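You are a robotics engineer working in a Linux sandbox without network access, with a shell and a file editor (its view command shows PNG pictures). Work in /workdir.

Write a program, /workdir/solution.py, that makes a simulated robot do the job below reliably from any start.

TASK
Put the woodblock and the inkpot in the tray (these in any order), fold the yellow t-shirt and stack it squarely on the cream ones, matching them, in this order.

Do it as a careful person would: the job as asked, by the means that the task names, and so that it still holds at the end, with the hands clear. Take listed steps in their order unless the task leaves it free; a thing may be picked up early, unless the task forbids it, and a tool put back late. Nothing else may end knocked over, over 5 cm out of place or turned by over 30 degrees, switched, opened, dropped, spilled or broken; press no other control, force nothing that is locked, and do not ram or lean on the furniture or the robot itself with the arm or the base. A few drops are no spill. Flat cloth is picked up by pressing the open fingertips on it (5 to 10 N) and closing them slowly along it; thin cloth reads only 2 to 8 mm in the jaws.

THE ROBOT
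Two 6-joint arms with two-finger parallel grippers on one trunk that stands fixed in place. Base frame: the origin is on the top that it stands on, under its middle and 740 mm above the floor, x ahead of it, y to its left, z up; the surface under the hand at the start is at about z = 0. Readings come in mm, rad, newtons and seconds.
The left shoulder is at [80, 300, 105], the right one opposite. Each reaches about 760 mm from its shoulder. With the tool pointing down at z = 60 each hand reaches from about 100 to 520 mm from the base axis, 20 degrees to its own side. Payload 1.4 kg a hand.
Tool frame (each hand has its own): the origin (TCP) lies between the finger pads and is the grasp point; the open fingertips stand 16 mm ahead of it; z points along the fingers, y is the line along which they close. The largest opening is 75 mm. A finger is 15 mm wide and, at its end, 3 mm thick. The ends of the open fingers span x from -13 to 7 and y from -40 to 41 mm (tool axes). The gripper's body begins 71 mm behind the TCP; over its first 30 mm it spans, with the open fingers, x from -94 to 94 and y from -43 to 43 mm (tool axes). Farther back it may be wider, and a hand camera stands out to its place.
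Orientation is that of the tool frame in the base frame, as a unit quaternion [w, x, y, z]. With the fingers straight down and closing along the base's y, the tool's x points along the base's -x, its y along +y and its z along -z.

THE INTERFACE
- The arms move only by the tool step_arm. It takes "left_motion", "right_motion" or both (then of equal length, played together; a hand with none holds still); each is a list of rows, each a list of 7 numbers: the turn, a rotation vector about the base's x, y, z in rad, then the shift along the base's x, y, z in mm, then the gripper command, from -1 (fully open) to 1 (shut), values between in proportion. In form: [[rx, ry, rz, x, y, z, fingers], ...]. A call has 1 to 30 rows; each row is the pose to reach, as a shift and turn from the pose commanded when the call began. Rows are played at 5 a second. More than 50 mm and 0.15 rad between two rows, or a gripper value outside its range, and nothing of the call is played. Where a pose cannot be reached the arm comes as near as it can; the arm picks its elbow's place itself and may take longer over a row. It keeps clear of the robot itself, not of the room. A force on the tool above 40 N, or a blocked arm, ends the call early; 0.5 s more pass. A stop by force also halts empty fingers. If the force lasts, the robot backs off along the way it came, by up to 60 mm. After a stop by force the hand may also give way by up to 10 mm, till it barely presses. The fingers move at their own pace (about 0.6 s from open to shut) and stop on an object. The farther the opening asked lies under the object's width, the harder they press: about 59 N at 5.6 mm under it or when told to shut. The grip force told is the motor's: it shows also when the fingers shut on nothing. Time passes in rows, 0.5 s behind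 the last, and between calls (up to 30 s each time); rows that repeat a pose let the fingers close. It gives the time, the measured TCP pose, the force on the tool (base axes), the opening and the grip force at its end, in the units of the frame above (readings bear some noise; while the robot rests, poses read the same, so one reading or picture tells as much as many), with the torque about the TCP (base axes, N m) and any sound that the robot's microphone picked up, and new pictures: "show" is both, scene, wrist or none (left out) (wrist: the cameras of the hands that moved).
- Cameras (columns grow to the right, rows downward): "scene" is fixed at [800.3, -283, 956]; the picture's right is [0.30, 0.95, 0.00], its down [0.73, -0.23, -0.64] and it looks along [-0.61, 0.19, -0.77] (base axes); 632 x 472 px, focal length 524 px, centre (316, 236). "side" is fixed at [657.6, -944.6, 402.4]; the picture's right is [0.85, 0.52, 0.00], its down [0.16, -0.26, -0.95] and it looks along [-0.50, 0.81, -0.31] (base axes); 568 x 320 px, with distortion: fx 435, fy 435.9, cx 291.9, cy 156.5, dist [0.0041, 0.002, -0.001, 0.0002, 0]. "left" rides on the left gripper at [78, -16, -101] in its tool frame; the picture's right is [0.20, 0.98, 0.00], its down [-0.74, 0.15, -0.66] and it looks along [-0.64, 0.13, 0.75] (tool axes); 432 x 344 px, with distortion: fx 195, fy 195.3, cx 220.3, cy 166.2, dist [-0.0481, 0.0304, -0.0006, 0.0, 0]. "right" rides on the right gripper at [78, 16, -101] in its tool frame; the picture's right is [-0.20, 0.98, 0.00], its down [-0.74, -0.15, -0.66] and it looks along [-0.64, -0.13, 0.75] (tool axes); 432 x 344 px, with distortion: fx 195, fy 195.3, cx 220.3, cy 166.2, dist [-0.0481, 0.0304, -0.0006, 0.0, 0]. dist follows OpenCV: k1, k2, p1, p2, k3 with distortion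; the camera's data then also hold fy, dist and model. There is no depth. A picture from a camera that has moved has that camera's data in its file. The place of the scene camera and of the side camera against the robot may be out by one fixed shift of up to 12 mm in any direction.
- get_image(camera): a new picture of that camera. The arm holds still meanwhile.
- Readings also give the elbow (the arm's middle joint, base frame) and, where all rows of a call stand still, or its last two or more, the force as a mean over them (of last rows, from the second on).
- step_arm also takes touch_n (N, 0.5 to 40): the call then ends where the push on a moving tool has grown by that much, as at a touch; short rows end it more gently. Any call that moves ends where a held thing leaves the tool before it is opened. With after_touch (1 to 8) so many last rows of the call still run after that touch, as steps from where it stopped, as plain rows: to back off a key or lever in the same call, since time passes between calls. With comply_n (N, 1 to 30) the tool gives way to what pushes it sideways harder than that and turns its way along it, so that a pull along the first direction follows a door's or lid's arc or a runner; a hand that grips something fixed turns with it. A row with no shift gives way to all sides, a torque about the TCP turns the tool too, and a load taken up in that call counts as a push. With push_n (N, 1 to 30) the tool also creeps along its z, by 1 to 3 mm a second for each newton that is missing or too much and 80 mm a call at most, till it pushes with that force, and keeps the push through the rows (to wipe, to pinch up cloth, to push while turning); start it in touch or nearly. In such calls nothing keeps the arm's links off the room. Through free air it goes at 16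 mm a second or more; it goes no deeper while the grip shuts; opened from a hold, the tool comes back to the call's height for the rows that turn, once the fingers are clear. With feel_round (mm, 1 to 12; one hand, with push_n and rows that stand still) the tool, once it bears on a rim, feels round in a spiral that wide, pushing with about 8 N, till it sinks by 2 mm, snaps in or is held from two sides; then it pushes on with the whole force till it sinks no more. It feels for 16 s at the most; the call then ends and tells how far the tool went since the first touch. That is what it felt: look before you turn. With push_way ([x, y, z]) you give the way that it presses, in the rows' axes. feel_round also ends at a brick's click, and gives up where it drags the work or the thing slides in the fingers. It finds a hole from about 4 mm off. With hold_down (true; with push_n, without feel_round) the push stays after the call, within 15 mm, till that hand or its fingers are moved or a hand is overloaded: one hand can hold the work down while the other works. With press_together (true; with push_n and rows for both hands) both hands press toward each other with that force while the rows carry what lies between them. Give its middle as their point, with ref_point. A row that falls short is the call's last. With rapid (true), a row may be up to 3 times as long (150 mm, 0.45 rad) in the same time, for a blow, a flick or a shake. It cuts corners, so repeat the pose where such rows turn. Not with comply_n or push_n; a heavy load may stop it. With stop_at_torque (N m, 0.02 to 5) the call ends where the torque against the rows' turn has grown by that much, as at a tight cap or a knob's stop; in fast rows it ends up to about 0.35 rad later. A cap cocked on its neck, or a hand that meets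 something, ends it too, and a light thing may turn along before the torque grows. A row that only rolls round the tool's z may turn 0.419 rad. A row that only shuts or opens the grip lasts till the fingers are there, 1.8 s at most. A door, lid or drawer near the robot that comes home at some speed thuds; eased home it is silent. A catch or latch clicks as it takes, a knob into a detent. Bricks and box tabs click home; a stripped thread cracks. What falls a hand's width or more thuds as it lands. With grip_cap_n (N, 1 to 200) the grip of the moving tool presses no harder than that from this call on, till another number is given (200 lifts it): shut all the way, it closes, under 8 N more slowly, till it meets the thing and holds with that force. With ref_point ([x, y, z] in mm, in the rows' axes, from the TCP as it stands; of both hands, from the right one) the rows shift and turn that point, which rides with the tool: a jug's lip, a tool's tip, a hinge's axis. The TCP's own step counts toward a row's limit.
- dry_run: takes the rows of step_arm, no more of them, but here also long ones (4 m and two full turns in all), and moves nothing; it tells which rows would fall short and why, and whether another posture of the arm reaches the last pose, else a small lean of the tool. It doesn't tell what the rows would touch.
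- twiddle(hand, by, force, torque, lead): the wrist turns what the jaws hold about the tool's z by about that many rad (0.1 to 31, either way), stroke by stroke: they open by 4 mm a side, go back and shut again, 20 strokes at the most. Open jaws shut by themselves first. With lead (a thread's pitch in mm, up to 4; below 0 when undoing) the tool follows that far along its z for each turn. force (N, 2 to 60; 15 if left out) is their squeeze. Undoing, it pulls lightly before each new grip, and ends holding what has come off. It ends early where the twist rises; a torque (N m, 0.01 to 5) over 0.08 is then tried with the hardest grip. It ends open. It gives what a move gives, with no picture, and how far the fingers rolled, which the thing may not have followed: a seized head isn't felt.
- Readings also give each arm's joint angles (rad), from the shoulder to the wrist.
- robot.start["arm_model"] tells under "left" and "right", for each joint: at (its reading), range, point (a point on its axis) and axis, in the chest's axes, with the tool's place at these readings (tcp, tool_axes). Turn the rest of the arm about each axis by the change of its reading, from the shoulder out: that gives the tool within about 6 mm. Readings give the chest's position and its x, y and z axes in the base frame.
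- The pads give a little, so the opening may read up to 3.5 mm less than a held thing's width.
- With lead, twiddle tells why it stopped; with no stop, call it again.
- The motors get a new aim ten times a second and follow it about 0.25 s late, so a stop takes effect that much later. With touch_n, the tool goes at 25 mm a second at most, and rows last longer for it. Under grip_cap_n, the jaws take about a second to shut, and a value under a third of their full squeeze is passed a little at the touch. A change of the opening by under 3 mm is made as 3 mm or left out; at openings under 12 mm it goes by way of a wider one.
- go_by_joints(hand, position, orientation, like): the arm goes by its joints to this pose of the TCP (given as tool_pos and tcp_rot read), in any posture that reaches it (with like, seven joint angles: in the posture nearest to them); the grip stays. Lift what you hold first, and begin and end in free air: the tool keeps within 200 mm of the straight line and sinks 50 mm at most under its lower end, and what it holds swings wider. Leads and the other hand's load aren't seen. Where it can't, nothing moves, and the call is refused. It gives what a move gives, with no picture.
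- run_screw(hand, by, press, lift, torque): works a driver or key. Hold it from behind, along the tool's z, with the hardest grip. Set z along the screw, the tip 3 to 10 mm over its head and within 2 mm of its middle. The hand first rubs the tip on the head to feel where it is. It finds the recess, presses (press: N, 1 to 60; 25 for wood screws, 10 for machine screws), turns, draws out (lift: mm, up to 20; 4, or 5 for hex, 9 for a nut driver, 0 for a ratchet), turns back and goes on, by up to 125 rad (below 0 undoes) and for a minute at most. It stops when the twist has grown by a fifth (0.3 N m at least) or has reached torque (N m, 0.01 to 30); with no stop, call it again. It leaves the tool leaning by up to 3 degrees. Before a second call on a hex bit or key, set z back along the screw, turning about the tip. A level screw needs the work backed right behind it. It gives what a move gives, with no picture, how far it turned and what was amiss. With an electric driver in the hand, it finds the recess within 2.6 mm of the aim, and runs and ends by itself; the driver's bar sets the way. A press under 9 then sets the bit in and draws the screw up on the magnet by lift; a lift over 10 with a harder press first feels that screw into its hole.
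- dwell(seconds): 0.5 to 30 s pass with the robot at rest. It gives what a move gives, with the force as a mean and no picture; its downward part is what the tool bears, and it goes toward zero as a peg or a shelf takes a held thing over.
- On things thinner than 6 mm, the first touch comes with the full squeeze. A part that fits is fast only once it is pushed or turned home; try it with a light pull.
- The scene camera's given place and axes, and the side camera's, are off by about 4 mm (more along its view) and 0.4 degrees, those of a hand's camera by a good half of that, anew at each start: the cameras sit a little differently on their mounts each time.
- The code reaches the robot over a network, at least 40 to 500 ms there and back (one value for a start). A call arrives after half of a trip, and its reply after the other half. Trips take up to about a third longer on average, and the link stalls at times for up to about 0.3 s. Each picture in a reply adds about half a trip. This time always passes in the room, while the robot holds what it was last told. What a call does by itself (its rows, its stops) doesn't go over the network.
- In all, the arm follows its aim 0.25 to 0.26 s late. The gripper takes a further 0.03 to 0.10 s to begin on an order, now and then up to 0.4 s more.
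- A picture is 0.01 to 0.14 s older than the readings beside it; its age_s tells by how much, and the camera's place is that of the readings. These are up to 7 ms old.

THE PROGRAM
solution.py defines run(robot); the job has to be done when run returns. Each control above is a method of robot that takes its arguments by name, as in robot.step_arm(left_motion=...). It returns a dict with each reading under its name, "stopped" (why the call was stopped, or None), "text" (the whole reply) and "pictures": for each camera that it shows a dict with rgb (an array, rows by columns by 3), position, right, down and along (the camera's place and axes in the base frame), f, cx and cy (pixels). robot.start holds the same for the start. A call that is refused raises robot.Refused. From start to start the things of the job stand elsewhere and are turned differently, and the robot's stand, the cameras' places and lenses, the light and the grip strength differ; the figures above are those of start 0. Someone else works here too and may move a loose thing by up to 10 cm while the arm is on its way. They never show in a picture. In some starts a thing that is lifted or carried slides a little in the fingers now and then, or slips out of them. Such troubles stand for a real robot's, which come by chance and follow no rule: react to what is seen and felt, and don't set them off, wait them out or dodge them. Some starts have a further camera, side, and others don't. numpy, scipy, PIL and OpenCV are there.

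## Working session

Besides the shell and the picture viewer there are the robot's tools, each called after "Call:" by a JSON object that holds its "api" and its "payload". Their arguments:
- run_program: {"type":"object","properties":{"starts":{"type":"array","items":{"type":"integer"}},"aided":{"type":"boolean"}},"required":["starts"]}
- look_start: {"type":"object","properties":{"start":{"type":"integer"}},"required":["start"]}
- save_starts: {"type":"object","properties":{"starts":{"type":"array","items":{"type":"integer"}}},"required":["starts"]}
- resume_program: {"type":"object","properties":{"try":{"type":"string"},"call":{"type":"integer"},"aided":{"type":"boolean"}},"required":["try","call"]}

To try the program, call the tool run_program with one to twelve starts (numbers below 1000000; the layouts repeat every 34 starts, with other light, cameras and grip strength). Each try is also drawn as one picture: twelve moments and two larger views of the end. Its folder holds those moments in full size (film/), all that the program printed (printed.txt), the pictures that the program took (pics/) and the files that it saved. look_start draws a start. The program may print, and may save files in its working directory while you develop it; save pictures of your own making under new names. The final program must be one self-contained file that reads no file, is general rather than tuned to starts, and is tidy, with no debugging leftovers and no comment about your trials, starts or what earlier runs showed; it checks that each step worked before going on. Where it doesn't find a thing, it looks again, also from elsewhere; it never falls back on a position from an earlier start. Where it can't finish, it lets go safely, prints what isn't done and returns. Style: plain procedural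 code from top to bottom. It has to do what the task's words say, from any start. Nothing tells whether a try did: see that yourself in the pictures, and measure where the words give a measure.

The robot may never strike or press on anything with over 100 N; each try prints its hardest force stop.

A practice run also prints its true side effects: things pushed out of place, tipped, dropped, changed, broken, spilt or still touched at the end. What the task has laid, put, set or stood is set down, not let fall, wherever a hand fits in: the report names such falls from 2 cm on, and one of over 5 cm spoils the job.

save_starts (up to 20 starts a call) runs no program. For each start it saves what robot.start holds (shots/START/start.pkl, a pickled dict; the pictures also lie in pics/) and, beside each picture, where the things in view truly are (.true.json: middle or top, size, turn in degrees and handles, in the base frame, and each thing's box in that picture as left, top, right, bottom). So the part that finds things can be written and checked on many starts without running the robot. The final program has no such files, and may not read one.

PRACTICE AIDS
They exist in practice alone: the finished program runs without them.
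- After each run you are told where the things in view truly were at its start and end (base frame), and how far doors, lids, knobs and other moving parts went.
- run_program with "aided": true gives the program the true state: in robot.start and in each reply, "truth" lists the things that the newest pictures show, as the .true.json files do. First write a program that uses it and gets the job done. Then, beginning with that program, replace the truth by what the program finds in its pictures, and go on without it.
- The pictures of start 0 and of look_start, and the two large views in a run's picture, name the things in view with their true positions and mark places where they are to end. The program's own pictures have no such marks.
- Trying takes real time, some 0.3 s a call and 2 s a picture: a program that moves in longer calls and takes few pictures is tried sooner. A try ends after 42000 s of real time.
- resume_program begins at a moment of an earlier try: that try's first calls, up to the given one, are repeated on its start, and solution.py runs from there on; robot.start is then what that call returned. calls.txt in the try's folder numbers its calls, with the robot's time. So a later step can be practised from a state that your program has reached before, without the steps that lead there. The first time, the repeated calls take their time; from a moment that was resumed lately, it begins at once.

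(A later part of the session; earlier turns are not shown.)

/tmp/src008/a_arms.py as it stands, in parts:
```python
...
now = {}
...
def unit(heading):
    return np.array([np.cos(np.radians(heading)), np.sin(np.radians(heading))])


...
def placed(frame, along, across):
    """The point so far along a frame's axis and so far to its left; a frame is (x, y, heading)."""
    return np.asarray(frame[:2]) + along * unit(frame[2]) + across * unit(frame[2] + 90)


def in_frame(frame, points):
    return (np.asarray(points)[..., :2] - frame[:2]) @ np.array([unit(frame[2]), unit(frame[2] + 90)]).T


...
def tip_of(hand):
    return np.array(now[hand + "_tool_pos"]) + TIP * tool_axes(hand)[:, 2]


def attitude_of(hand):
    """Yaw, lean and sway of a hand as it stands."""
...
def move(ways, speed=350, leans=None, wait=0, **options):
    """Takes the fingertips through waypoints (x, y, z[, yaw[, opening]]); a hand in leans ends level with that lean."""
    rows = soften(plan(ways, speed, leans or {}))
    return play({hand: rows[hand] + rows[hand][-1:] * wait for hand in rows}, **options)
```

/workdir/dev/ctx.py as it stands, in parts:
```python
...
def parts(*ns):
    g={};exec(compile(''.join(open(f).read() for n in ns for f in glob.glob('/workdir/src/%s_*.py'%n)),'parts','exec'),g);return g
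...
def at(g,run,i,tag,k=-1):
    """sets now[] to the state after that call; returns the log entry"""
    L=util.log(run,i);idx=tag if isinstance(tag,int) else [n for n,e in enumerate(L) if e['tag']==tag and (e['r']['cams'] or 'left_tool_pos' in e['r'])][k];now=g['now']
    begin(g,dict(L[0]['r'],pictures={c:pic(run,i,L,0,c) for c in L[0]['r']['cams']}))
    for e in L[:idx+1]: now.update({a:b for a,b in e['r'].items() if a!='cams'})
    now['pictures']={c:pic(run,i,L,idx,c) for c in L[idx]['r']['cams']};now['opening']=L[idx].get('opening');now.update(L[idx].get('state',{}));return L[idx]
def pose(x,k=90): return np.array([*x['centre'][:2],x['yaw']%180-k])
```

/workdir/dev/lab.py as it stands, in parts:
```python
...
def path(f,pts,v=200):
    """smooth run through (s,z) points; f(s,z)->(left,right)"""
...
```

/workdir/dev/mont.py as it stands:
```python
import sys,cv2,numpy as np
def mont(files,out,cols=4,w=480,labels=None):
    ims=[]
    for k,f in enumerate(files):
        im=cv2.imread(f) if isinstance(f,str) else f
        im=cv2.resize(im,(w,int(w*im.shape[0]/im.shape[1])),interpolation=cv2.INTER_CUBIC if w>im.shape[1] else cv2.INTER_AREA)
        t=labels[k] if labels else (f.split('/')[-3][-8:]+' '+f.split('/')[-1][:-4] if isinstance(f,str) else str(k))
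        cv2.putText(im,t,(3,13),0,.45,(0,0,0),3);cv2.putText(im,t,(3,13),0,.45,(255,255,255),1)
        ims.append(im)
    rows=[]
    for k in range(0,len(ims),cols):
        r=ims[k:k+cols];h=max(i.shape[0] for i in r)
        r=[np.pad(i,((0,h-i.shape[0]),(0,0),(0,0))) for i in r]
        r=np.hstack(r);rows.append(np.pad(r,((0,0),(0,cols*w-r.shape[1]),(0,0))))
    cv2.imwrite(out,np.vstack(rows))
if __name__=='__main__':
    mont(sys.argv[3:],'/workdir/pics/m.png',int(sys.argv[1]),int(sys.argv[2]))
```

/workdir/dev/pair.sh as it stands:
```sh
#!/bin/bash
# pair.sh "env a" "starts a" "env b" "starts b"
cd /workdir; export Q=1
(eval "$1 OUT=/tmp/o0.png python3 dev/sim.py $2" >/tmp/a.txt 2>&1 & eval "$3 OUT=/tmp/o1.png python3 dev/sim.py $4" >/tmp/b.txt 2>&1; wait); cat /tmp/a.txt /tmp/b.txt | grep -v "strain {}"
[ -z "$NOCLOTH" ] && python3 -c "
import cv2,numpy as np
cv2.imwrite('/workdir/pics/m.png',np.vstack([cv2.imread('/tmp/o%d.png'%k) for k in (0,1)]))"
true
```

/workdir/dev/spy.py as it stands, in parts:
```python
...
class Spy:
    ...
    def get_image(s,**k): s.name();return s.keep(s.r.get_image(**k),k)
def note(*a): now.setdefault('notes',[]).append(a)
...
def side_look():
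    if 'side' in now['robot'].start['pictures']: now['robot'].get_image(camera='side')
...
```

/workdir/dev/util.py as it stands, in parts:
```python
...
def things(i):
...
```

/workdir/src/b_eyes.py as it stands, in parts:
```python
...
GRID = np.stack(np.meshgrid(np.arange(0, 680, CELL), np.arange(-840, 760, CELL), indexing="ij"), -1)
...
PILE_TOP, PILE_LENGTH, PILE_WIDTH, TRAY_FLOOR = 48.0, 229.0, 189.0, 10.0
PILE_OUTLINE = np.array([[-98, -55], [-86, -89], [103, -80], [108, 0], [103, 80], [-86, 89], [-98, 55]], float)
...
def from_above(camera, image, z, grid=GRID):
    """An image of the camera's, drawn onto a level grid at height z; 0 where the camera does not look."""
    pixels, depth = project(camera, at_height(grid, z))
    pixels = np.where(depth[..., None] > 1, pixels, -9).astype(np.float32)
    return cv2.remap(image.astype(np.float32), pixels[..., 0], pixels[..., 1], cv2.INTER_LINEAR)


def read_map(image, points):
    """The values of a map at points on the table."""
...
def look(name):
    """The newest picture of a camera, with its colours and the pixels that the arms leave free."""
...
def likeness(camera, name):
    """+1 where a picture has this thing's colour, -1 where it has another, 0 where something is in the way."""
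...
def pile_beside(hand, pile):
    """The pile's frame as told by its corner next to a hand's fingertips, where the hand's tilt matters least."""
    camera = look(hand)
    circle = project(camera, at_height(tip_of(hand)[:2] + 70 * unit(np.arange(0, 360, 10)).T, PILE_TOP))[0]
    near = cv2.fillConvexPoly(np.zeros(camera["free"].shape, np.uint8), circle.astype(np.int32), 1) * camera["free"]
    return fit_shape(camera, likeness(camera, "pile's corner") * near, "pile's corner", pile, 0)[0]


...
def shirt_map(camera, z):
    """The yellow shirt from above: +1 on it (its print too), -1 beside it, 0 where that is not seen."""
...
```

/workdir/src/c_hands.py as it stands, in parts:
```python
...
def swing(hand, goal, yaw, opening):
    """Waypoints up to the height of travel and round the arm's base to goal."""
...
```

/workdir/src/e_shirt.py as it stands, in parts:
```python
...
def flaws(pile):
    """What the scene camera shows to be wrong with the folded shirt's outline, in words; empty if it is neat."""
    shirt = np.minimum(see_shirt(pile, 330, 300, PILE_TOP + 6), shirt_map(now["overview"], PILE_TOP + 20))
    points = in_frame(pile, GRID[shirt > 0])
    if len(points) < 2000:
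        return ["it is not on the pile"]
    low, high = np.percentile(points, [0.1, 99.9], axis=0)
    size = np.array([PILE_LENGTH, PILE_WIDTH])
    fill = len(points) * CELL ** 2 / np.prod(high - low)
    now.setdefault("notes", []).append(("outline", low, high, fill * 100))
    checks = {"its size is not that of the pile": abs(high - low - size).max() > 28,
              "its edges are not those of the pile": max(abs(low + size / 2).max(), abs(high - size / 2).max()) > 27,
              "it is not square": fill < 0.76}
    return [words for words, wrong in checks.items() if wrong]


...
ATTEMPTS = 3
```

Call:
{"api": "run_program", "payload": {"starts": [104,106,109,112,114,116,117,118,120,122,123,103], "aided": true}}

```text
start 104: the program ran to its end; ended at 41 s after 20 calls; force stops 0; side effects: none; picture: runs/009_start104/film.png
truly, at the start (base frame, mm): woodblock middle [435.0, 218.0, 10.0], turned -82.0 degrees; tray top [208.0, 39.0, 10.0], turned 90.0 degrees; inkpot middle [345.0, 228.0, 20.0], turned -68.0 degrees; yellow t-shirt middle [174.0, -576.0, 32.0], its own corners (two of the hem, then the upper outer ends) [[251.0, -596.0, 1.0], [180.0, -582.0, 1.0], [158.0, -467.0, 1.0], [203.0, -666.0, 1.0]], the middle of its top edge [102.0, -529.0, 5.0], 20% lying open; folded cream t-shirt middle [401.0, 40.0, 37.0], turned 90.0 degrees; folded cream t-shirt middle [394.0, 39.0, 16.0], turned 89.0 degrees; purple block middle [350.0, 555.0, 12.0], turned -178.0 degrees; stock board middle [338.0, 38.0, 3.0], turned 90.0 degrees; tray middle [208.0, 39.0, 17.0], turned 90.0 degrees; address label middle [215.0, 615.0, 75.0], turned 90.0 degrees; label feeder middle [189.0, 615.0, 38.0], turned 90.0 degrees
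truly, at the end (base frame, mm): woodblock middle [206.0, 78.0, 20.0], turned 1.0 degrees; tray top [208.0, 39.0, 10.0], turned 90.0 degrees; inkpot middle [213.0, -3.0, 30.0], turned -63.0 degrees; yellow t-shirt middle [174.0, -576.0, 32.0], its own corners (two of the hem, then the upper outer ends) [[251.0, -596.0, 1.0], [180.0, -582.0, 1.0], [158.0, -467.0, 1.0], [203.0, -666.0, 1.0]], the middle of its top edge [102.0, -529.0, 5.0], 20% lying open; folded cream t-shirt middle [401.0, 40.0, 37.0], turned 90.0 degrees; stock board middle [338.0, 38.0, 3.0], turned 90.0 degrees; folded cream t-shirt middle [394.0, 39.0, 16.0], turned 89.0 degrees; tray middle [208.0, 39.0, 17.0], turned 90.0 degrees; purple block middle [350.0, 555.0, 12.0], turned -178.0 degrees; address label middle [215.0, 615.0, 75.0], turned 90.0 degrees; label feeder middle [189.0, 615.0, 38.0], turned 90.0 degrees
TROUBLE Done() [1068, 1027, 963, 1075]

start 106: the program ran to its end; ended at 37 s after 19 calls; force stops 0; side effects: none; picture: runs/009_start106/film.png
truly, at the start (base frame, mm): woodblock middle [417.0, 227.0, 10.0], turned -98.0 degrees; tray top [219.0, 41.0, 10.0], turned 87.0 degrees; inkpot middle [352.0, 205.0, 20.0], turned -94.0 degrees; yellow t-shirt middle [300.0, -626.0, 32.0], its own corners (two of the hem, then the upper outer ends) [[379.0, -619.0, 1.0], [307.0, -630.0, 1.0], [248.0, -529.0, 1.0], [357.0, -702.0, 1.0]], the middle of its top edge [216.0, -607.0, 5.0], 21% lying open; folded cream t-shirt middle [412.0, 34.0, 37.0], turned 88.0 degrees; purple block middle [350.0, 555.0, 12.0], turned -178.0 degrees; folded cream t-shirt middle [405.0, 35.0, 16.0], turned 87.0 degrees; stock board middle [349.0, 35.0, 3.0], turned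 87.0 degrees; tray middle [219.0, 41.0, 17.0], turned 87.0 degrees; address label middle [215.0, 615.0, 75.0], turned 90.0 degrees; label feeder middle [189.0, 615.0, 38.0], turned 90.0 degrees
truly, at the end (base frame, mm): woodblock middle [217.0, 71.0, 20.0], turned -3.0 degrees; inkpot middle [207.0, -6.0, 30.0], turned -80.0 degrees; yellow t-shirt middle [300.0, -626.0, 32.0], its own corners (two of the hem, then the upper outer ends) [[379.0, -619.0, 1.0], [307.0, -630.0, 1.0], [248.0, -529.0, 1.0], [357.0, -702.0, 1.0]], the middle of its top edge [216.0, -607.0, 5.0], 21% lying open; stock board middle [349.0, 35.0, 3.0], turned 87.0 degrees; folded cream t-shirt middle [412.0, 34.0, 37.0], turned 88.0 degrees; folded cream t-shirt middle [405.0, 35.0, 16.0], turned 87.0 degrees; tray middle [219.0, 41.0, 17.0], turned 87.0 degrees; purple block middle [350.0, 555.0, 12.0], turned -178.0 degrees; address label middle [215.0, 615.0, 75.0], turned 90.0 degrees; label feeder middle [189.0, 615.0, 38.0], turned 90.0 degrees; wooden tool case middle [116.0, -10.0, -292.0], turned 90.0 degrees
TROUBLE Done() [1068, 1027, 963, 1075]

start 109: the program ran to its end; ended at 38 s after 19 calls; force stops 0; side effects: none; picture: runs/009_start109/film.png
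truly, at the start (base frame, mm): woodblock middle [472.0, 314.0, 10.0], turned -93.0 degrees; tray top [201.0, 31.0, 10.0], turned 88.0 degrees; inkpot middle [328.0, 274.0, 20.0], turned -104.0 degrees; yellow t-shirt middle [213.0, -518.0, 32.0], its own corners (two of the hem, then the upper outer ends) [[291.0, -501.0, 1.0], [221.0, -520.0, 1.0], [150.0, -427.0, 1.0], [279.0, -585.0, 1.0]], the middle of its top edge [127.0, -508.0, 5.0], 20% lying open; folded cream t-shirt middle [394.0, 28.0, 37.0], turned 89.0 degrees; folded cream t-shirt middle [387.0, 28.0, 16.0], turned 88.0 degrees; stock board middle [331.0, 28.0, 3.0], turned 88.0 degrees; tray middle [201.0, 31.0, 17.0], turned 88.0 degrees; purple block middle [350.0, 655.0, 12.0], turned -178.0 degrees
truly, at the end (base frame, mm): woodblock middle [205.0, 72.0, 20.0], turned 179.0 degrees; tray top [201.0, 31.0, 10.0], turned 88.0 degrees; inkpot middle [202.0, -9.0, 30.0], turned -100.0 degrees; yellow t-shirt middle [213.0, -518.0, 32.0], its own corners (two of the hem, then the upper outer ends) [[291.0, -501.0, 1.0], [221.0, -520.0, 1.0], [150.0, -427.0, 1.0], [279.0, -585.0, 1.0]], the middle of its top edge [127.0, -508.0, 5.0], 20% lying open; folded cream t-shirt middle [394.0, 28.0, 37.0], turned 89.0 degrees; folded cream t-shirt middle [387.0, 28.0, 16.0], turned 88.0 degrees; stock board middle [331.0, 28.0, 3.0], turned 88.0 degrees; tray middle [201.0, 31.0, 17.0], turned 88.0 degrees; purple block middle [350.0, 655.0, 12.0], turned -178.0 degrees; address label middle [215.0, 715.0, 75.0], turned 90.0 degrees; label feeder middle [189.0, 715.0, 38.0], turned 90.0 degrees
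TROUBLE Done() [1068, 1027, 963, 1075]

start 112: the program ran to its end; ended at 39 s after 17 calls; force stops 0; side effects: none; picture: runs/009_start112/film.png
truly, at the start (base frame, mm): woodblock middle [496.0, 589.0, 10.0], turned -72.0 degrees; tray top [230.0, 336.0, 10.0], turned 98.0 degrees; inkpot middle [377.0, 566.0, 20.0], turned -113.0 degrees; yellow t-shirt middle [346.0, -192.0, 32.0], its own corners (two of the hem, then the upper outer ends) [[423.0, -173.0, 1.0], [353.0, -194.0, 1.0], [279.0, -103.0, 1.0], [413.0, -258.0, 1.0]], the middle of its top edge [259.0, -185.0, 5.0], 20% lying open; tray middle [230.0, 336.0, 17.0], turned 98.0 degrees; label feeder middle [239.0, 965.0, 38.0], turned 90.0 degrees; address label middle [265.0, 965.0, 75.0], turned 90.0 degrees; stock board middle [358.0, 354.0, 3.0], turned 98.0 degrees; purple block middle [400.0, 905.0, 12.0], turned -178.0 degrees; folded cream t-shirt middle [421.0, 364.0, 37.0], turned 98.0 degrees; folded cream t-shirt middle [412.0, 356.0, 16.0], turned 97.0 degrees
truly, at the end (base frame, mm): woodblock middle [222.0, 371.0, 20.0], turned -87.0 degrees; tray top [230.0, 336.0, 10.0], turned 98.0 degrees; inkpot middle [230.0, 294.0, 30.0], turned -146.0 degrees; yellow t-shirt middle [346.0, -192.0, 32.0], its own corners (two of the hem, then the upper outer ends) [[423.0, -173.0, 1.0], [353.0, -194.0, 1.0], [279.0, -103.0, 1.0], [413.0, -258.0, 1.0]], the middle of its top edge [259.0, -185.0, 5.0], 20% lying open; folded cream t-shirt middle [421.0, 364.0, 37.0], turned 98.0 degrees; folded cream t-shirt middle [412.0, 356.0, 16.0], turned 97.0 degrees; stock board middle [358.0, 354.0, 3.0], turned 98.0 degrees; tray middle [230.0, 336.0, 17.0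], turned 98.0 degrees
TROUBLE Done() [1068, 1027, 963, 1075]

start 114: the program ran to its end; ended at 43 s after 19 calls; force stops 0; side effects: none; picture: runs/009_start114/film.png
truly, at the start (base frame, mm): woodblock middle [459.0, 205.0, 10.0], turned -82.0 degrees; tray top [172.0, 21.0, 10.0], turned 91.0 degrees; inkpot middle [360.0, 197.0, 20.0], turned -74.0 degrees; yellow t-shirt middle [213.0, -536.0, 32.0], its own corners (two of the hem, then the upper outer ends) [[292.0, -542.0, 1.0], [219.0, -540.0, 1.0], [177.0, -431.0, 1.0], [257.0, -619.0, 1.0]], the middle of its top edge [133.0, -502.0, 5.0], 21% lying open; folded cream t-shirt middle [366.0, 27.0, 37.0], turned 92.0 degrees; purple block middle [350.0, 555.0, 12.0], turned -178.0 degrees; folded cream t-shirt middle [357.0, 25.0, 16.0], turned 91.0 degrees; stock board middle [302.0, 24.0, 3.0], turned 91.0 degrees; address label middle [215.0, 615.0, 75.0], turned 90.0 degrees; tray middle [172.0, 21.0, 17.0], turned 91.0 degrees; label feeder middle [189.0, 615.0, 38.0], turned 90.0 degrees
truly, at the end (base frame, mm): woodblock middle [167.0, 54.0, 20.0], turned 1.0 degrees; tray top [172.0, 21.0, 10.0], turned 91.0 degrees; inkpot middle [174.0, -24.0, 30.0], turned -53.0 degrees; yellow t-shirt middle [213.0, -536.0, 32.0], its own corners (two of the hem, then the upper outer ends) [[292.0, -542.0, 1.0], [219.0, -540.0, 1.0], [177.0, -431.0, 1.0], [257.0, -619.0, 1.0]], the middle of its top edge [133.0, -502.0, 5.0], 21% lying open; folded cream t-shirt middle [366.0, 27.0, 37.0], turned 92.0 degrees; stock board middle [302.0, 24.0, 3.0], turned 91.0 degrees; folded cream t-shirt middle [357.0, 25.0, 16.0], turned 91.0 degrees; tray middle [172.0, 21.0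, 17.0], turned 91.0 degrees; purple block middle [350.0, 555.0, 12.0], turned -178.0 degrees; address label middle [215.0, 615.0, 75.0], turned 90.0 degrees; label feeder middle [189.0, 615.0, 38.0], turned 90.0 degrees; wooden tool case middle [116.0, -10.0, -292.0], turned 90.0 degrees
TROUBLE Done() [1068, 1027, 963, 1075]

start 116: the program ran to its end; ended at 50 s after 21 calls; force stops 0; side effects: none; picture: runs/009_start116/film.png
truly, at the start (base frame, mm): woodblock middle [413.0, 316.0, 10.0], turned -69.0 degrees; tray top [179.0, 75.0, 10.0], turned 77.0 degrees; inkpot middle [343.0, 276.0, 20.0], turned -111.0 degrees; yellow t-shirt middle [213.0, -529.0, 32.0], its own corners (two of the hem, then the upper outer ends) [[292.0, -524.0, 1.0], [220.0, -533.0, 1.0], [162.0, -431.0, 1.0], [269.0, -606.0, 1.0]], the middle of its top edge [129.0, -508.0, 5.0], 21% lying open; folded cream t-shirt middle [368.0, 34.0, 37.0], turned 78.0 degrees; folded cream t-shirt middle [362.0, 38.0, 16.0], turned 76.0 degrees; stock board middle [306.0, 46.0, 3.0], turned 77.0 degrees; tray middle [179.0, 75.0, 17.0], turned 77.0 degrees; purple block middle [350.0, 655.0, 12.0], turned -178.0 degrees
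truly, at the end (base frame, mm): woodblock middle [192.0, 114.0, 20.0], turned -11.0 degrees; tray top [179.0, 75.0, 10.0], turned 77.0 degrees; inkpot middle [172.0, 35.0, 30.0], turned -120.0 degrees; yellow t-shirt middle [213.0, -529.0, 32.0], its own corners (two of the hem, then the upper outer ends) [[292.0, -524.0, 1.0], [220.0, -533.0, 1.0], [162.0, -431.0, 1.0], [269.0, -606.0, 1.0]], the middle of its top edge [129.0, -508.0, 5.0], 21% lying open; stock board middle [306.0, 46.0, 3.0], turned 77.0 degrees; folded cream t-shirt middle [368.0, 34.0, 37.0], turned 78.0 degrees; folded cream t-shirt middle [362.0, 38.0, 16.0], turned 76.0 degrees; tray middle [179.0, 75.0, 17.0], turned 77.0 degrees; purple block middle [350.0, 655.0, 12.0], turned -178.0 degrees; address label middle [215.0, 715.0, 75.0], turned 90.0 degrees; label feeder middle [189.0, 715.0, 38.0], turned 90.0 degrees
TROUBLE Done() [1068, 1027, 963, 1075]

start 117: the program ran to its end; ended at 43 s after 19 calls; force stops 0; side effects: none; picture: runs/009_start117/film.png
truly, at the start (base frame, mm): woodblock middle [483.0, 276.0, 10.0], turned -99.0 degrees; tray top [200.0, 47.0, 10.0], turned 103.0 degrees; inkpot middle [351.0, 307.0, 20.0], turned -83.0 degrees; yellow t-shirt middle [324.0, -491.0, 32.0], its own corners (two of the hem, then the upper outer ends) [[402.0, -480.0, 1.0], [331.0, -494.0, 1.0], [267.0, -396.0, 1.0], [384.0, -563.0, 1.0]], the middle of its top edge [239.0, -475.0, 5.0], 21% lying open; folded cream t-shirt middle [388.0, 93.0, 37.0], turned 104.0 degrees; folded cream t-shirt middle [380.0, 85.0, 16.0], turned 102.0 degrees; stock board middle [326.0, 77.0, 3.0], turned 103.0 degrees; tray middle [200.0, 47.0, 17.0], turned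 103.0 degrees; purple block middle [350.0, 655.0, 12.0], turned -178.0 degrees
truly, at the end (base frame, mm): woodblock middle [193.0, 90.0, 20.0], turned -166.0 degrees; inkpot middle [206.0, 10.0, 30.0], turned -70.0 degrees; yellow t-shirt middle [324.0, -491.0, 32.0], its own corners (two of the hem, then the upper outer ends) [[402.0, -480.0, 1.0], [331.0, -494.0, 1.0], [267.0, -396.0, 1.0], [384.0, -563.0, 1.0]], the middle of its top edge [239.0, -475.0, 5.0], 21% lying open; folded cream t-shirt middle [388.0, 93.0, 37.0], turned 104.0 degrees; stock board middle [326.0, 77.0, 3.0], turned 103.0 degrees; folded cream t-shirt middle [380.0, 84.0, 16.0], turned 102.0 degrees; tray middle [200.0, 47.0, 17.0], turned 103.0 degrees; purple block middle [350.0, 655.0, 12.0], turned -178.0 degrees; address label middle [215.0, 715.0, 75.0], turned 90.0 degrees; label feeder middle [189.0, 715.0, 38.0], turned 90.0 degrees
TROUBLE Done() [1068, 1027, 963, 1075]

start 118: the program ran to its end; ended at 39 s after 19 calls; force stops 0; side effects: none; picture: runs/009_start118/film.png
truly, at the start (base frame, mm): woodblock middle [475.0, 235.0, 10.0], turned -87.0 degrees; tray top [177.0, -2.0, 10.0], turned 84.0 degrees; inkpot middle [342.0, 230.0, 20.0], turned -72.0 degrees; yellow t-shirt middle [239.0, -659.0, 32.0], its own corners (two of the hem, then the upper outer ends) [[318.0, -655.0, 1.0], [246.0, -663.0, 1.0], [190.0, -560.0, 1.0], [293.0, -737.0, 1.0]], the middle of its top edge [155.0, -636.0, 5.0], 21% lying open; purple block middle [350.0, 555.0, 12.0], turned -178.0 degrees; folded cream t-shirt middle [370.0, -19.0, 37.0], turned 85.0 degrees; folded cream t-shirt middle [363.0, -16.0, 16.0], turned 84.0 degrees; stock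 board middle [307.0, -15.0, 3.0], turned 84.0 degrees; address label middle [215.0, 615.0, 75.0], turned 90.0 degrees; tray middle [177.0, -2.0, 17.0], turned 84.0 degrees; label feeder middle [189.0, 615.0, 38.0], turned 90.0 degrees
truly, at the end (base frame, mm): woodblock middle [181.0, 40.0, 20.0], turned -5.0 degrees; tray top [177.0, -2.0, 10.0], turned 84.0 degrees; inkpot middle [176.0, -34.0, 30.0], turned -61.0 degrees; yellow t-shirt middle [239.0, -659.0, 32.0], its own corners (two of the hem, then the upper outer ends) [[318.0, -655.0, 1.0], [246.0, -663.0, 1.0], [190.0, -560.0, 1.0], [293.0, -737.0, 1.0]], the middle of its top edge [155.0, -636.0, 5.0], 21% lying open; folded cream t-shirt middle [370.0, -19.0, 37.0], turned 85.0 degrees; stock board middle [307.0, -15.0, 3.0], turned 84.0 degrees; folded cream t-shirt middle [363.0, -16.0, 16.0], turned 84.0 degrees; tray middle [177.0, -2.0, 17.0], turned 84.0 degrees; purple block middle [350.0, 555.0, 12.0], turned -178.0 degrees; address label middle [215.0, 615.0, 75.0], turned 90.0 degrees; label feeder middle [189.0, 615.0, 38.0], turned 90.0 degrees; wooden tool case middle [116.0, -10.0, -292.0], turned 90.0 degrees
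TROUBLE Done() [1068, 1027, 963, 1075]

start 120: the program ran to its end; ended at 39 s after 19 calls; force stops 0; side effects: none; picture: runs/009_start120/film.png
truly, at the start (base frame, mm): woodblock middle [479.0, 284.0, 10.0], turned -85.0 degrees; inkpot middle [379.0, 313.0, 20.0], turned -102.0 degrees; yellow t-shirt middle [323.0, -510.0, 32.0], its own corners (two of the hem, then the upper outer ends) [[401.0, -499.0, 1.0], [330.0, -513.0, 1.0], [266.0, -415.0, 1.0], [383.0, -582.0, 1.0]], the middle of its top edge [238.0, -493.0, 5.0], 21% lying open; folded cream t-shirt middle [373.0, 79.0, 37.0], turned 99.0 degrees; folded cream t-shirt middle [364.0, 70.0, 16.0], turned 97.0 degrees; stock board middle [311.0, 68.0, 3.0], turned 98.0 degrees; tray middle [182.0, 49.0, 17.0], turned 98.0 degrees; purple block middle [350.0, 655.0, 12.0], turned -178.0 degrees
truly, at the end (base frame, mm): woodblock middle [180.0, 88.0, 20.0], turned 9.0 degrees; inkpot middle [188.0, 12.0, 30.0], turned -98.0 degrees; yellow t-shirt middle [323.0, -510.0, 32.0], its own corners (two of the hem, then the upper outer ends) [[401.0, -499.0, 1.0], [330.0, -513.0, 1.0], [266.0, -415.0, 1.0], [383.0, -582.0, 1.0]], the middle of its top edge [238.0, -493.0, 5.0], 21% lying open; folded cream t-shirt middle [373.0, 79.0, 37.0], turned 99.0 degrees; stock board middle [311.0, 68.0, 3.0], turned 98.0 degrees; folded cream t-shirt middle [364.0, 70.0, 16.0], turned 97.0 degrees; tray middle [182.0, 49.0, 17.0], turned 98.0 degrees; purple block middle [350.0, 655.0, 12.0], turned -178.0 degrees; address label middle [215.0, 715.0, 75.0], turned 90.0 degrees; wooden tool case middle [116.0, 90.0, -292.0], turned 90.0 degrees
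TROUBLE Done() [1068, 1027, 963, 1075]

start 122: the program ran to its end; ended at 39 s after 19 calls; force stops 0; side effects: none; picture: runs/009_start122/film.png
truly, at the start (base frame, mm): woodblock middle [398.0, 214.0, 10.0], turned -75.0 degrees; tray top [170.0, -15.0, 10.0], turned 88.0 degrees; inkpot middle [322.0, 236.0, 20.0], turned -108.0 degrees; yellow t-shirt middle [225.0, -648.0, 32.0], its own corners (two of the hem, then the upper outer ends) [[304.0, -653.0, 1.0], [231.0, -652.0, 1.0], [188.0, -544.0, 1.0], [270.0, -731.0, 1.0]], the middle of its top edge [145.0, -615.0, 5.0], 20% lying open; purple block middle [350.0, 555.0, 12.0], turned -178.0 degrees; folded cream t-shirt middle [364.0, -21.0, 37.0], turned 88.0 degrees; folded cream t-shirt middle [357.0, -20.0, 16.0], turned 87.0 degrees; stock board middle [300.0, -20.0, 3.0], turned 88.0 degrees; tray middle [170.0, -15.0, 17.0], turned 88.0 degrees; label feeder middle [189.0, 615.0, 38.0], turned 90.0 degrees
truly, at the end (base frame, mm): woodblock middle [167.0, 22.0, 20.0], turned -4.0 degrees; tray top [170.0, -15.0, 10.0], turned 88.0 degrees; inkpot middle [169.0, -57.0, 30.0], turned -94.0 degrees; yellow t-shirt middle [225.0, -648.0, 32.0], its own corners (two of the hem, then the upper outer ends) [[304.0, -653.0, 1.0], [231.0, -652.0, 1.0], [188.0, -544.0, 1.0], [270.0, -731.0, 1.0]], the middle of its top edge [145.0, -615.0, 5.0], 20% lying open; folded cream t-shirt middle [364.0, -21.0, 37.0], turned 88.0 degrees; folded cream t-shirt middle [357.0, -20.0, 16.0], turned 87.0 degrees; stock board middle [300.0, -20.0, 3.0], turned 88.0 degrees; tray middle [170.0, -15.0, 17.0], turned 88.0 degrees; purple block middle [350.0, 555.0, 12.0], turned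 -178.0 degrees; address label middle [215.0, 615.0, 75.0], turned 90.0 degrees; label feeder middle [189.0, 615.0, 38.0], turned 90.0 degrees
TROUBLE Done() [1068, 1027, 963, 1075]

start 123: the program ran to its end; ended at 43 s after 21 calls; force stops 0; side effects: none; picture: runs/009_start123/film.png
truly, at the start (base frame, mm): woodblock middle [433.0, 279.0, 10.0], turned -105.0 degrees; tray top [150.0, -19.0, 10.0], turned 96.0 degrees; inkpot middle [282.0, 274.0, 20.0], turned -77.0 degrees; yellow t-shirt middle [148.0, -576.0, 32.0], its own corners (two of the hem, then the upper outer ends) [[227.0, -576.0, 1.0], [154.0, -580.0, 1.0], [103.0, -475.0, 1.0], [198.0, -656.0, 1.0]], the middle of its top edge [65.0, -550.0, 5.0], 20% lying open; folded cream t-shirt middle [342.0, 5.0, 37.0], turned 97.0 degrees; folded cream t-shirt middle [333.0, -3.0, 16.0], turned 96.0 degrees; stock board middle [279.0, -5.0, 3.0], turned 96.0 degrees; purple block middle [300.0, 605.0, 12.0], turned -178.0 degrees; tray middle [150.0, -19.0, 17.0], turned 96.0 degrees; address label middle [165.0, 665.0, 75.0], turned 90.0 degrees
truly, at the end (base frame, mm): woodblock middle [147.0, 11.0, 20.0], turned -171.0 degrees; tray top [150.0, -19.0, 10.0], turned 96.0 degrees; inkpot middle [153.0, -60.0, 30.0], turned -67.0 degrees; yellow t-shirt middle [148.0, -576.0, 32.0], its own corners (two of the hem, then the upper outer ends) [[227.0, -576.0, 1.0], [154.0, -580.0, 1.0], [103.0, -475.0, 1.0], [198.0, -656.0, 1.0]], the middle of its top edge [65.0, -550.0, 5.0], 20% lying open; folded cream t-shirt middle [342.0, 5.0, 37.0], turned 97.0 degrees; stock board middle [279.0, -5.0, 3.0], turned 96.0 degrees; folded cream t-shirt middle [333.0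, -3.0, 16.0], turned 96.0 degrees; tray middle [150.0, -19.0, 17.0], turned 96.0 degrees; purple block middle [300.0, 605.0, 12.0], turned -178.0 degrees; address label middle [165.0, 665.0, 75.0], turned 90.0 degrees; label feeder middle [139.0, 665.0, 38.0], turned 90.0 degrees
TROUBLE Done() [1068, 1027, 963, 1075]

start 103: the program ran to its end; ended at 40 s after 17 calls; force stops 0; side effects: none; picture: runs/009_start103/film.png
truly, at the start (base frame, mm): woodblock middle [525.0, 487.0, 10.0], turned -99.0 degrees; tray top [247.0, 291.0, 10.0], turned 71.0 degrees; inkpot middle [369.0, 470.0, 20.0], turned -79.0 degrees; yellow t-shirt middle [354.0, -316.0, 32.0], its own corners (two of the hem, then the upper outer ends) [[433.0, -307.0, 1.0], [361.0, -319.0, 1.0], [300.0, -219.0, 1.0], [413.0, -390.0, 1.0]], the middle of its top edge [270.0, -297.0, 5.0], 20% lying open; address label middle [265.0, 915.0, 75.0], turned 90.0 degrees; purple block middle [400.0, 855.0, 12.0], turned -178.0 degrees; label feeder middle [239.0, 915.0, 38.0], turned 90.0 degrees; tray middle [247.0, 291.0, 17.0], turned 71.0 degrees; stock board middle [370.0, 249.0, 3.0], turned 71.0 degrees; folded cream t-shirt middle [431.0, 231.0, 37.0], turned 72.0 degrees; folded cream t-shirt middle [425.0, 232.0, 16.0], turned 71.0 degrees
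truly, at the end (base frame, mm): woodblock middle [253.0, 330.0, 20.0], turned 158.0 degrees; tray top [247.0, 291.0, 10.0], turned 71.0 degrees; inkpot middle [233.0, 252.0, 30.0], turned -127.0 degrees; yellow t-shirt middle [354.0, -316.0, 32.0], its own corners (two of the hem, then the upper outer ends) [[433.0, -307.0, 1.0], [361.0, -319.0, 1.0], [300.0, -219.0, 1.0], [413.0, -390.0, 1.0]], the middle of its top edge [270.0, -297.0, 5.0], 20% lying open; folded cream t-shirt middle [431.0, 231.0, 37.0], turned 72.0 degrees; folded cream t-shirt middle [425.0, 232.0, 16.0], turned 71.0 degrees; stock board middle [370.0, 249.0, 3.0], turned 71.0 degrees; tray middle [247.0, 291.0, 17.0], turned 71.0 degrees
TROUBLE Done() [1068, 1027, 963, 1075]
```

```bash
cd /workdir; cat > dev/t12.py <<'EOF'
"""pile corner fits"""
import sys;sys.path.insert(0,'/workdir/dev')
from ctx import *
g=parts('a','b','c','e');globals().update({k:v for k,v in g.items() if k[0]!='_'});run=int(sys.argv[1]);ims=[];labs=[]
np.set_printoptions(precision=0,suppress=True,linewidth=200,legacy='1.25')
for i in map(int,sys.argv[2:]):
    L=util.log(run,i);S=[n[1:] for e in L for n in e.get('notes',[]) if n[0]=='sight'];T=pose(util.things(i)['cream1']);out=''
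    for k,(h,err,pile) in enumerate(S):
        at(g,run,i,'sight_pile.hover',k);c=look(h);f=pile_beside(h,pile);t=tip_of(h)
        st=np.arange(-100,100.,200/240);G=t[:2]+np.stack(np.meshgrid(st,st,indexing='ij'),-1)
        im=from_above(c,c['rgb'][...,::-1],48,G);lk=from_above(c,likeness(c,"pile's corner"),48,G);im[lk>0,2]*=.75;im=im.astype(np.uint8)
        for fr,cc in((pile,(0,0,255)),(f,(255,0,0))):
            P=np.array([placed(fr,*v) for v in PILE_OUTLINE]);cv2.polylines(im,[(((P-t[:2])[:,::-1]+100)*1.2).astype(np.int32)],True,cc,1)
        cv2.circle(im,(120,120),84,(255,0,255),1)
        ims.append(im);labs.append('%d %s %s'%(i,h[0],in_frame(pile,f).round()));out+=' %s-true %s z %.0f lean %.0f'%(h[0],in_frame(T,f),t[2],attitude_of(h)[1])
    print(i,'scene-true',in_frame(T,pile),round(pile[2]-T[2],1),out)
mont(ims,'/workdir/pics/m.png',8,240,labs)
EOF
python3 dev/t12.py 9 104 106 109 114 116 117 118 120 122 123 103 112
```

```text
104 scene-true [11. -2.] 0.0  l-true [-2. -2.] z 61 lean 14 r-true [4. 3.] z 65 lean 25
106 scene-true [2. 4.] 0.0  l-true [-22.  -8.] z 63 lean 30 r-true [ -1. -17.] z 65 lean -0
109 scene-true [16. -4.] 1.0  l-true [-0. -3.] z 64 lean 20 r-true [ 1. 16.] z 69 lean 20
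114 scene-true [ 0. -9.] 1.0  l-true [ 2. -9.] z 68 lean 10 r-true [-7. -2.] z 68 lean 11
116 scene-true [-5. -5.] 1.0  l-true [0. 7.] z 67 lean 10 r-true [  4. -11.] z 61 lean 20
117 scene-true [ -0. -11.] 1.0  l-true [-8. -2.] z 64 lean 25 r-true [-17.   0.] z 64 lean 5
118 scene-true [-1. -5.] 2.0  l-true [-12.  11.] z 67 lean 15 r-true [-0.  4.] z 65 lean 5
120 scene-true [ 3. -1.] 1.0  l-true [-5. -6.] z 65 lean 20 r-true [-10.  -3.] z 65 lean 5
122 scene-true [27. -9.] 1.0  l-true [-1. -8.] z 61 lean 20 r-true [  3. -11.] z 66 lean 5
123 scene-true [-4.  1.] 0.0  l-true [-3. -6.] z 63 lean 6 r-true [ 2. -1.] z 64 lean 4
103 scene-true [-7. -6.] 0.0  l-true [-4.  3.] z 71 lean 15
112 scene-true [ 9. -3.] 1.0  l-true [-7. -7.] z 67 lean 15
```

View /workdir/pics/m.png

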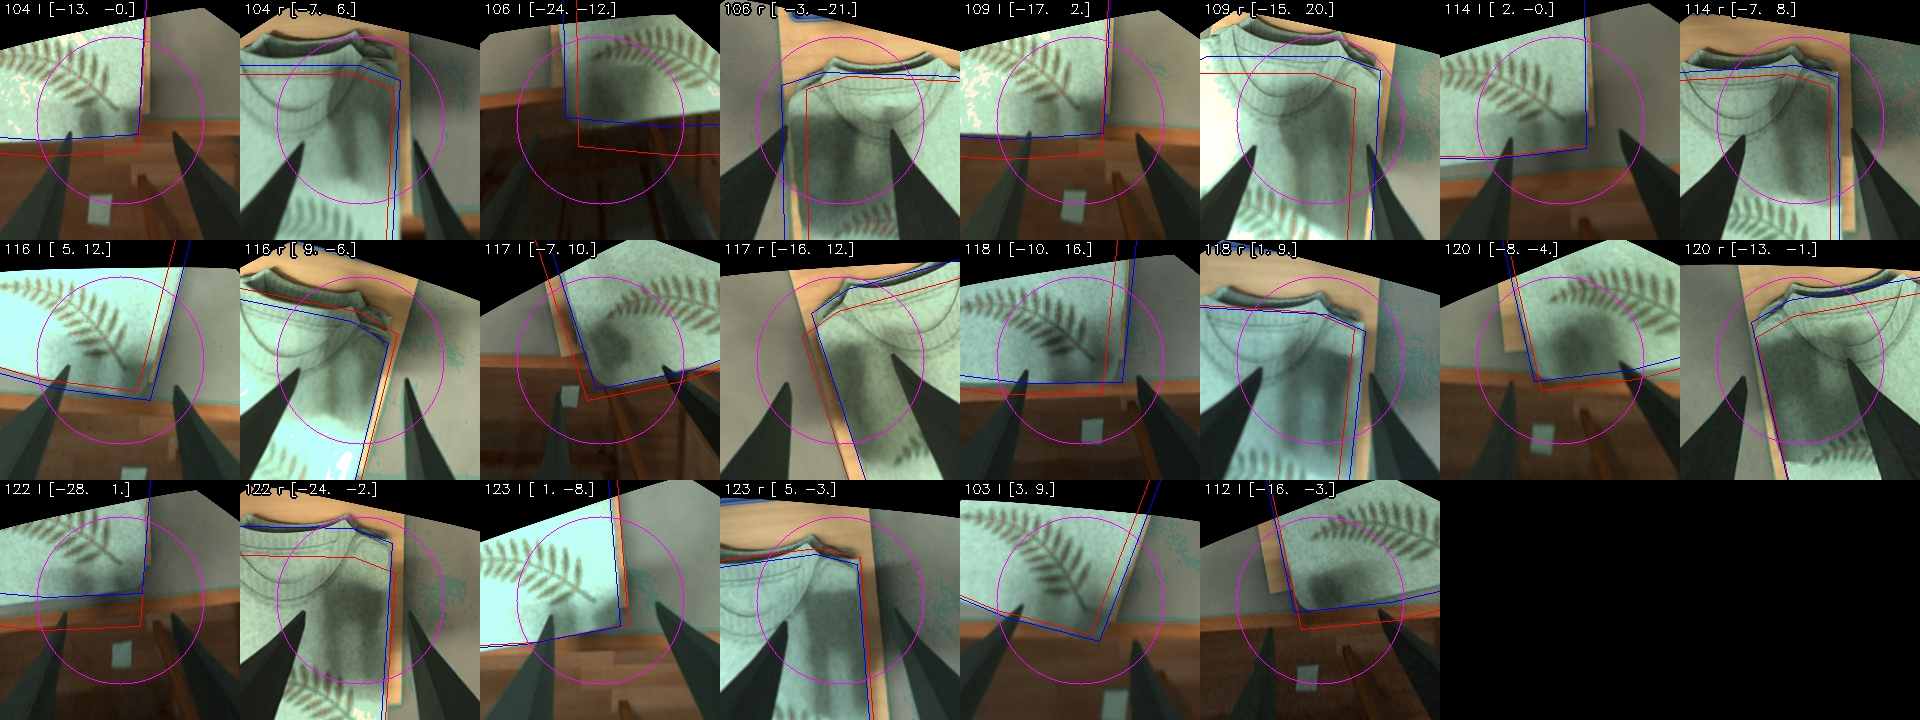

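```bash
cd /workdir; cat > dev/t13.py <<'EOF'
"""final outline by the scene camera against the truth"""
import sys;sys.path.insert(0,'/workdir/dev')
from ctx import *
g=parts('a','b','c','e');globals().update({k:v for k,v in g.items() if k[0]!='_'});run=int(sys.argv[1]);ims=[];labs=[]
np.set_printoptions(precision=0,suppress=True,linewidth=200,legacy='1.25')
for i in map(int,sys.argv[2:]):
    L=util.log(run,i);S=[n[1:] for e in L for n in e.get('notes',[]) if n[0]=='sight'];pile=S[0][-1];T0=pose(util.things(i)['cream1'])
    e=at(g,run,i,'see_shirt.clear_view' if run==8 else 'flaws.clear_view',-1);now['scene shift']=np.zeros(3);c=look('scene');y=util.yel(e)
    shirt=np.minimum(shirt_map(c,PILE_TOP+6),shirt_map(c,PILE_TOP+20));P=in_frame(pile,GRID[shirt>0]);lo,hi=np.percentile(P,[0.1,99.9],axis=0);C=in_frame(T0,y['corners'])
    print(i,lo,hi,'fill %.2f'%(len(P)*4/np.prod(hi-lo)),'true',C.min(0),C.max(0),'diff',lo-C.min(0),hi-C.max(0),'scene-true',in_frame(T0,pile),{k:v for k,v in y.items() if k not in('corners','own_corners','centre','name','neck','box')})
    st=np.arange(-160,160.);G=np.stack(np.meshgrid(st,st,indexing='ij'),-1);G=pile[:2]+G[...,:1]*unit(pile[2])+G[...,1:]*unit(pile[2]+90)
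    im=from_above(c,c['rgb'][...,::-1],62,G).astype(np.uint8);cv2.rectangle(im,(160-94,160-114),(160+94,160+114),(0,0,255),1)
    cv2.drawContours(im,cv2.findContours((read_map(shirt,G)>0).astype(np.uint8),0,1)[0],-1,(255,0,0),1)
    for q in C: cv2.circle(im,tuple((q[::-1]+160).astype(int)),3,(255,0,255),-1)
    ims.append(im);labs.append(str(i))
mont(ims,'/workdir/pics/m.png',6,320,labs)
EOF
python3 dev/t13.py 8 68 71 73 74 77 79 81 85 87 90 92 94
```

```text
68 [-107.  -86.] [101.  90.] fill 0.87 true [-102.  -83.] [112.  80.] diff [-5. -3.] [-11.  10.] scene-true [12. -6.] {'top_z': 91.0, 'lies_open': 0.24}
71 [-135.  -87.] [140.  91.] fill 0.81 true [-109.  -81.] [128.  93.] diff [-26.  -7.] [11. -2.] scene-true [27. -4.] {'top_z': 112.0, 'lies_open': 0.29}
73 [-117. -103.] [110.  93.] fill 0.86 true [-120. -108.] [109.  80.] diff [3. 5.] [ 1. 13.] scene-true [ 5. -2.] {'top_z': 93.0, 'lies_open': 0.27}
74 [-105. -122.] [120.  83.] fill 0.78 true [ -88. -106.] [107.  71.] diff [-17. -16.] [13. 12.] scene-true [ -9. -15.] {'top_z': 97.0, 'lies_open': 0.27}
77 [ -96. -100.] [119.  93.] fill 0.88 true [ -99. -103.] [111.  88.] diff [2. 3.] [7. 5.] scene-true [-11. -17.] {'top_z': 111.0, 'lies_open': 0.25}
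79 [-82. -93.] [169.  96.] fill 0.64 true [-71. -90.] [179.  77.] diff [-11.  -3.] [-9. 19.] scene-true [7. 8.] {'top_z': 96.0, 'lies_open': 0.25}
81 [-110.  -94.] [100.  85.] fill 0.84 true [-99. -90.] [108.  72.] diff [-11.  -3.] [-9. 13.] scene-true [12.  4.] {'top_z': 104.0, 'lies_open': 0.25}
85 [ -91. -124.] [111.  88.] fill 0.86 true [ -82. -112.] [119.  84.] diff [ -9. -12.] [-8.  4.] scene-true [15. -9.] {'top_z': 85.0, 'lies_open': 0.27}
87 [-106. -133.] [112. 100.] fill 0.80 true [-108. -119.] [112.  81.] diff [  2. -15.] [ 0. 19.] scene-true [ 3. -2.] {'top_z': 94.0, 'lies_open': 0.3}
90 [ -93. -120.] [133.  86.] fill 0.87 true [ -80. -110.] [138.  83.] diff [-13. -11.] [-5.  3.] scene-true [ 14. -10.] {'top_z': 88.0, 'lies_open': 0.29}
92 [-108.  -81.] [123. 191.] fill 0.85 true [-92. -89.] [122. 150.] diff [-16.   7.] [ 2. 42.] scene-true [-0. 10.] {'top_z': 81.0, 'lies_open': 0.34}
94 [-121. -140.] [105.  69.] fill 0.85 true [-109. -117.] [107.  53.] diff [-12. -24.] [-3. 16.] scene-true [-21. -20.] {'top_z': 84.0, 'lies_open': 0.28}
```

View /workdir/pics/m.png

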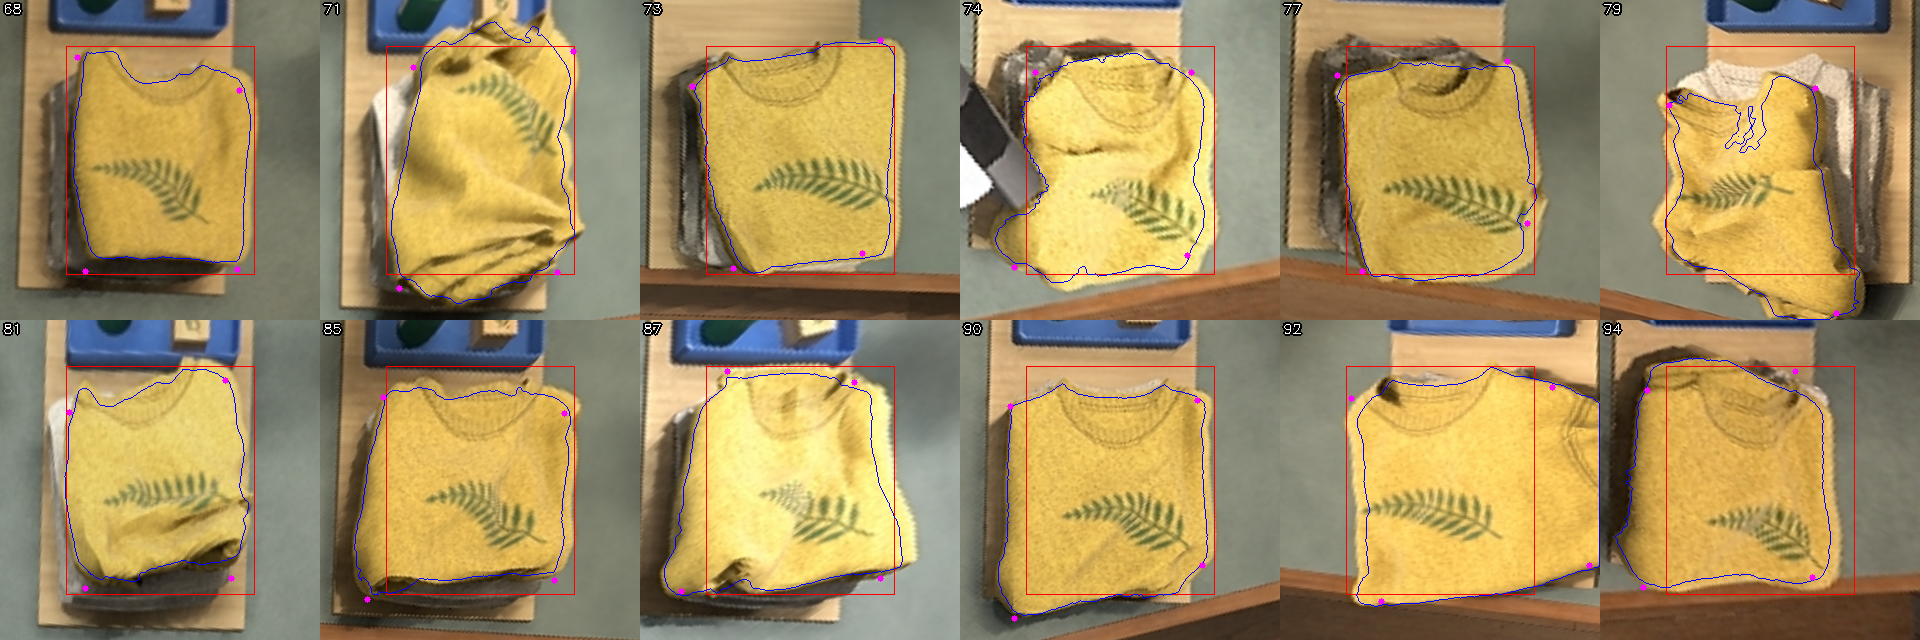

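```bash
cd /workdir; sed -i 's/fill < 0.76/fill < 0.78/' src/e_shirt.py; python3 - <<'EOF'
import sys;sys.path.insert(0,'dev');import util
P=[tuple(int(round(v)) for v in util.things(i)['cream1']['centre'][:2]) for i in range(34)]
open('dev/piles.py','w').write('''PILES=%s
def truepile(): b=TRUTH['cream1'];return np.array([*b['centre'][:2],b['yaw']%%180-90])
def layout(): c=TRUTH['cream1']['centre'] if 'cream1' in TRUTH else (0,0);return int(np.argmin([np.hypot(*np.subtract(p,c[:2])) for p in PILES]))
def report(t):
    y=TRUTH['yellow t-shirt'];c=in_frame(truepile(),y['corners']);note(t,c.min(0),c.max(0),in_frame(truepile(),y['neck']),y['top_z']-48)
def views(pile):
    move({'right':swing('right',(300,-330,170),0,50)},600)
    for a,b in((40,-40),(-70,40)):
        p=placed(pile,a,b);move({'left':swing('left',(*p,170),0,75)},500,show='wrist')
'''%str(P).replace(' ',''))
EOF
cat > dev/var.py <<'EOF'
def before(spy):
    global ATTEMPTS
    VAR['k']=layout();ATTEMPTS=2;VAR['force']=VAR['k'] in(2,15,12)
_pat=pat;_flaws=flaws
def pat(pile):
    now['robot'].get_image(camera='scene');side_look();report('laid');_pat(pile)
def flaws(pile):
    w=_flaws(pile);side_look();report('end');views(pile)
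    if VAR.pop('force',0): return w+['forced']
    return w
EOF
dev/build.sh dev/spy.py dev/piles.py dev/var.py; N="target" NOCLOTH=1 dev/pair.sh "" "2 4 7 12 1 8" "" "14 15 16 18 20 21" 2>&1 | cut -c1-420
```

```text
1092 solution.py
Stopped: the shirt does not come out neat. Not done: fold and stack the shirt.
start 2 time 114.1 calls 54 cpu 12.0 {('fold_sides.let_go', 'gap'): 11, ('pat.hover', 'right', 'jump'): 0.73} 
('target', [267.5, 89.0, 0.0], 48.0, -1)
Stopped: the shirt does not come out neat. Not done: fold and stack the shirt.
start 4 time 114.1 calls 54 cpu 10.0 {} 
('target', [286.5950220615078, -11.136877757688481, 0.0], 48.0, 1)
Stopped: the shirt does not come out neat. Not done: fold and stack the shirt.
start 7 time 110.9 calls 52 cpu 10.9 {} 
('target', [256.95248896924613, -13.0, 0.0], 48.0, 1)
Stopped: the shirt does not come out neat. Not done: fold and stack the shirt.
start 12 time 111.1 calls 52 cpu 11.0 {} 
('target', [238.5950220615078, -16.726244484623045, 0.0], 48.0, 1)
Stopped: the shirt does not come out neat. Not done: fold and stack the shirt.
start 1 time 110.5 calls 51 cpu 11.1 {('take_side.hover', 'gap'): 8, ('take_side.pinch', 'gap'): 13} 
('target', [234.95839491744687, -30.609934783002075, -12], 0.0, -1)
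   strain {('take_side.hover', 'l'): 4.1, ('take_side.pinch', 'l'): 5.5}
Stopped: the shirt does not come out neat. Not done: fold and stack the shirt.
start 8 time 107.1 calls 51 cpu 10.4 {('take_side.hover', 'gap'): 13} 
('target', [234.95839491744687, 35.390065216997925, -12], 0.0, -1)
   strain {('fold_sides.carry', 'r'): 2.6}
Stopped: the shirt does not come out neat. Not done: fold and stack the shirt.
start 14 time 110.5 calls 52 cpu 11.6 {('take_side.hover', 'gap'): 14, ('fold_sides.carry', 'gap'): 13, ('fold_sides.let_go', 'gap'): 8, ('pat.hover', 'right', 'jump'): 0.64} 
('target', [247.20560274499198, 99.93554700508219, -10.0], 48.0, -1)
Stopped: the shirt does not come out neat. Not done: fold and stack the shirt.
start 15 time 110.3 calls 52 cpu 10.3 {} 
('target', [243.01425990542214, 98.80304776031947, 16.0], 48.0, -1)
Stopped: the shirt does not come out neat. Not done: fold and stack the shirt.
start 16 time 115.5 calls 54 cpu 11.7 {} 
('target', [244.95248896924608, -51.13687775768848, 0.0], 48.0, 1)
Stopped: the shirt does not come out neat. Not done: fold and stack the shirt.
start 18 time 120.1 calls 56 cpu 12.4 {} 
('target', [233.49139469817771, 89.62872132760711, 7.0], 48.0, -1)
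Stopped: the shirt does not come out neat. Not done: fold and stack the shirt.
start 20 time 226.6 calls 101 cpu 23.5 {} 
('target', [225.226244484623, -65.13687775768848, 0.0], 48.0, 1)
   strain {('lay_down.carry', 'l'): 2.6}
Stopped: the shirt does not come out neat. Not done: fold and stack the shirt.
start 21 time 124.9 calls 57 cpu 13.5 {} 
('target', [220.32275784695247, -57.70043232011187, 7.0], 48.0, 1)
```

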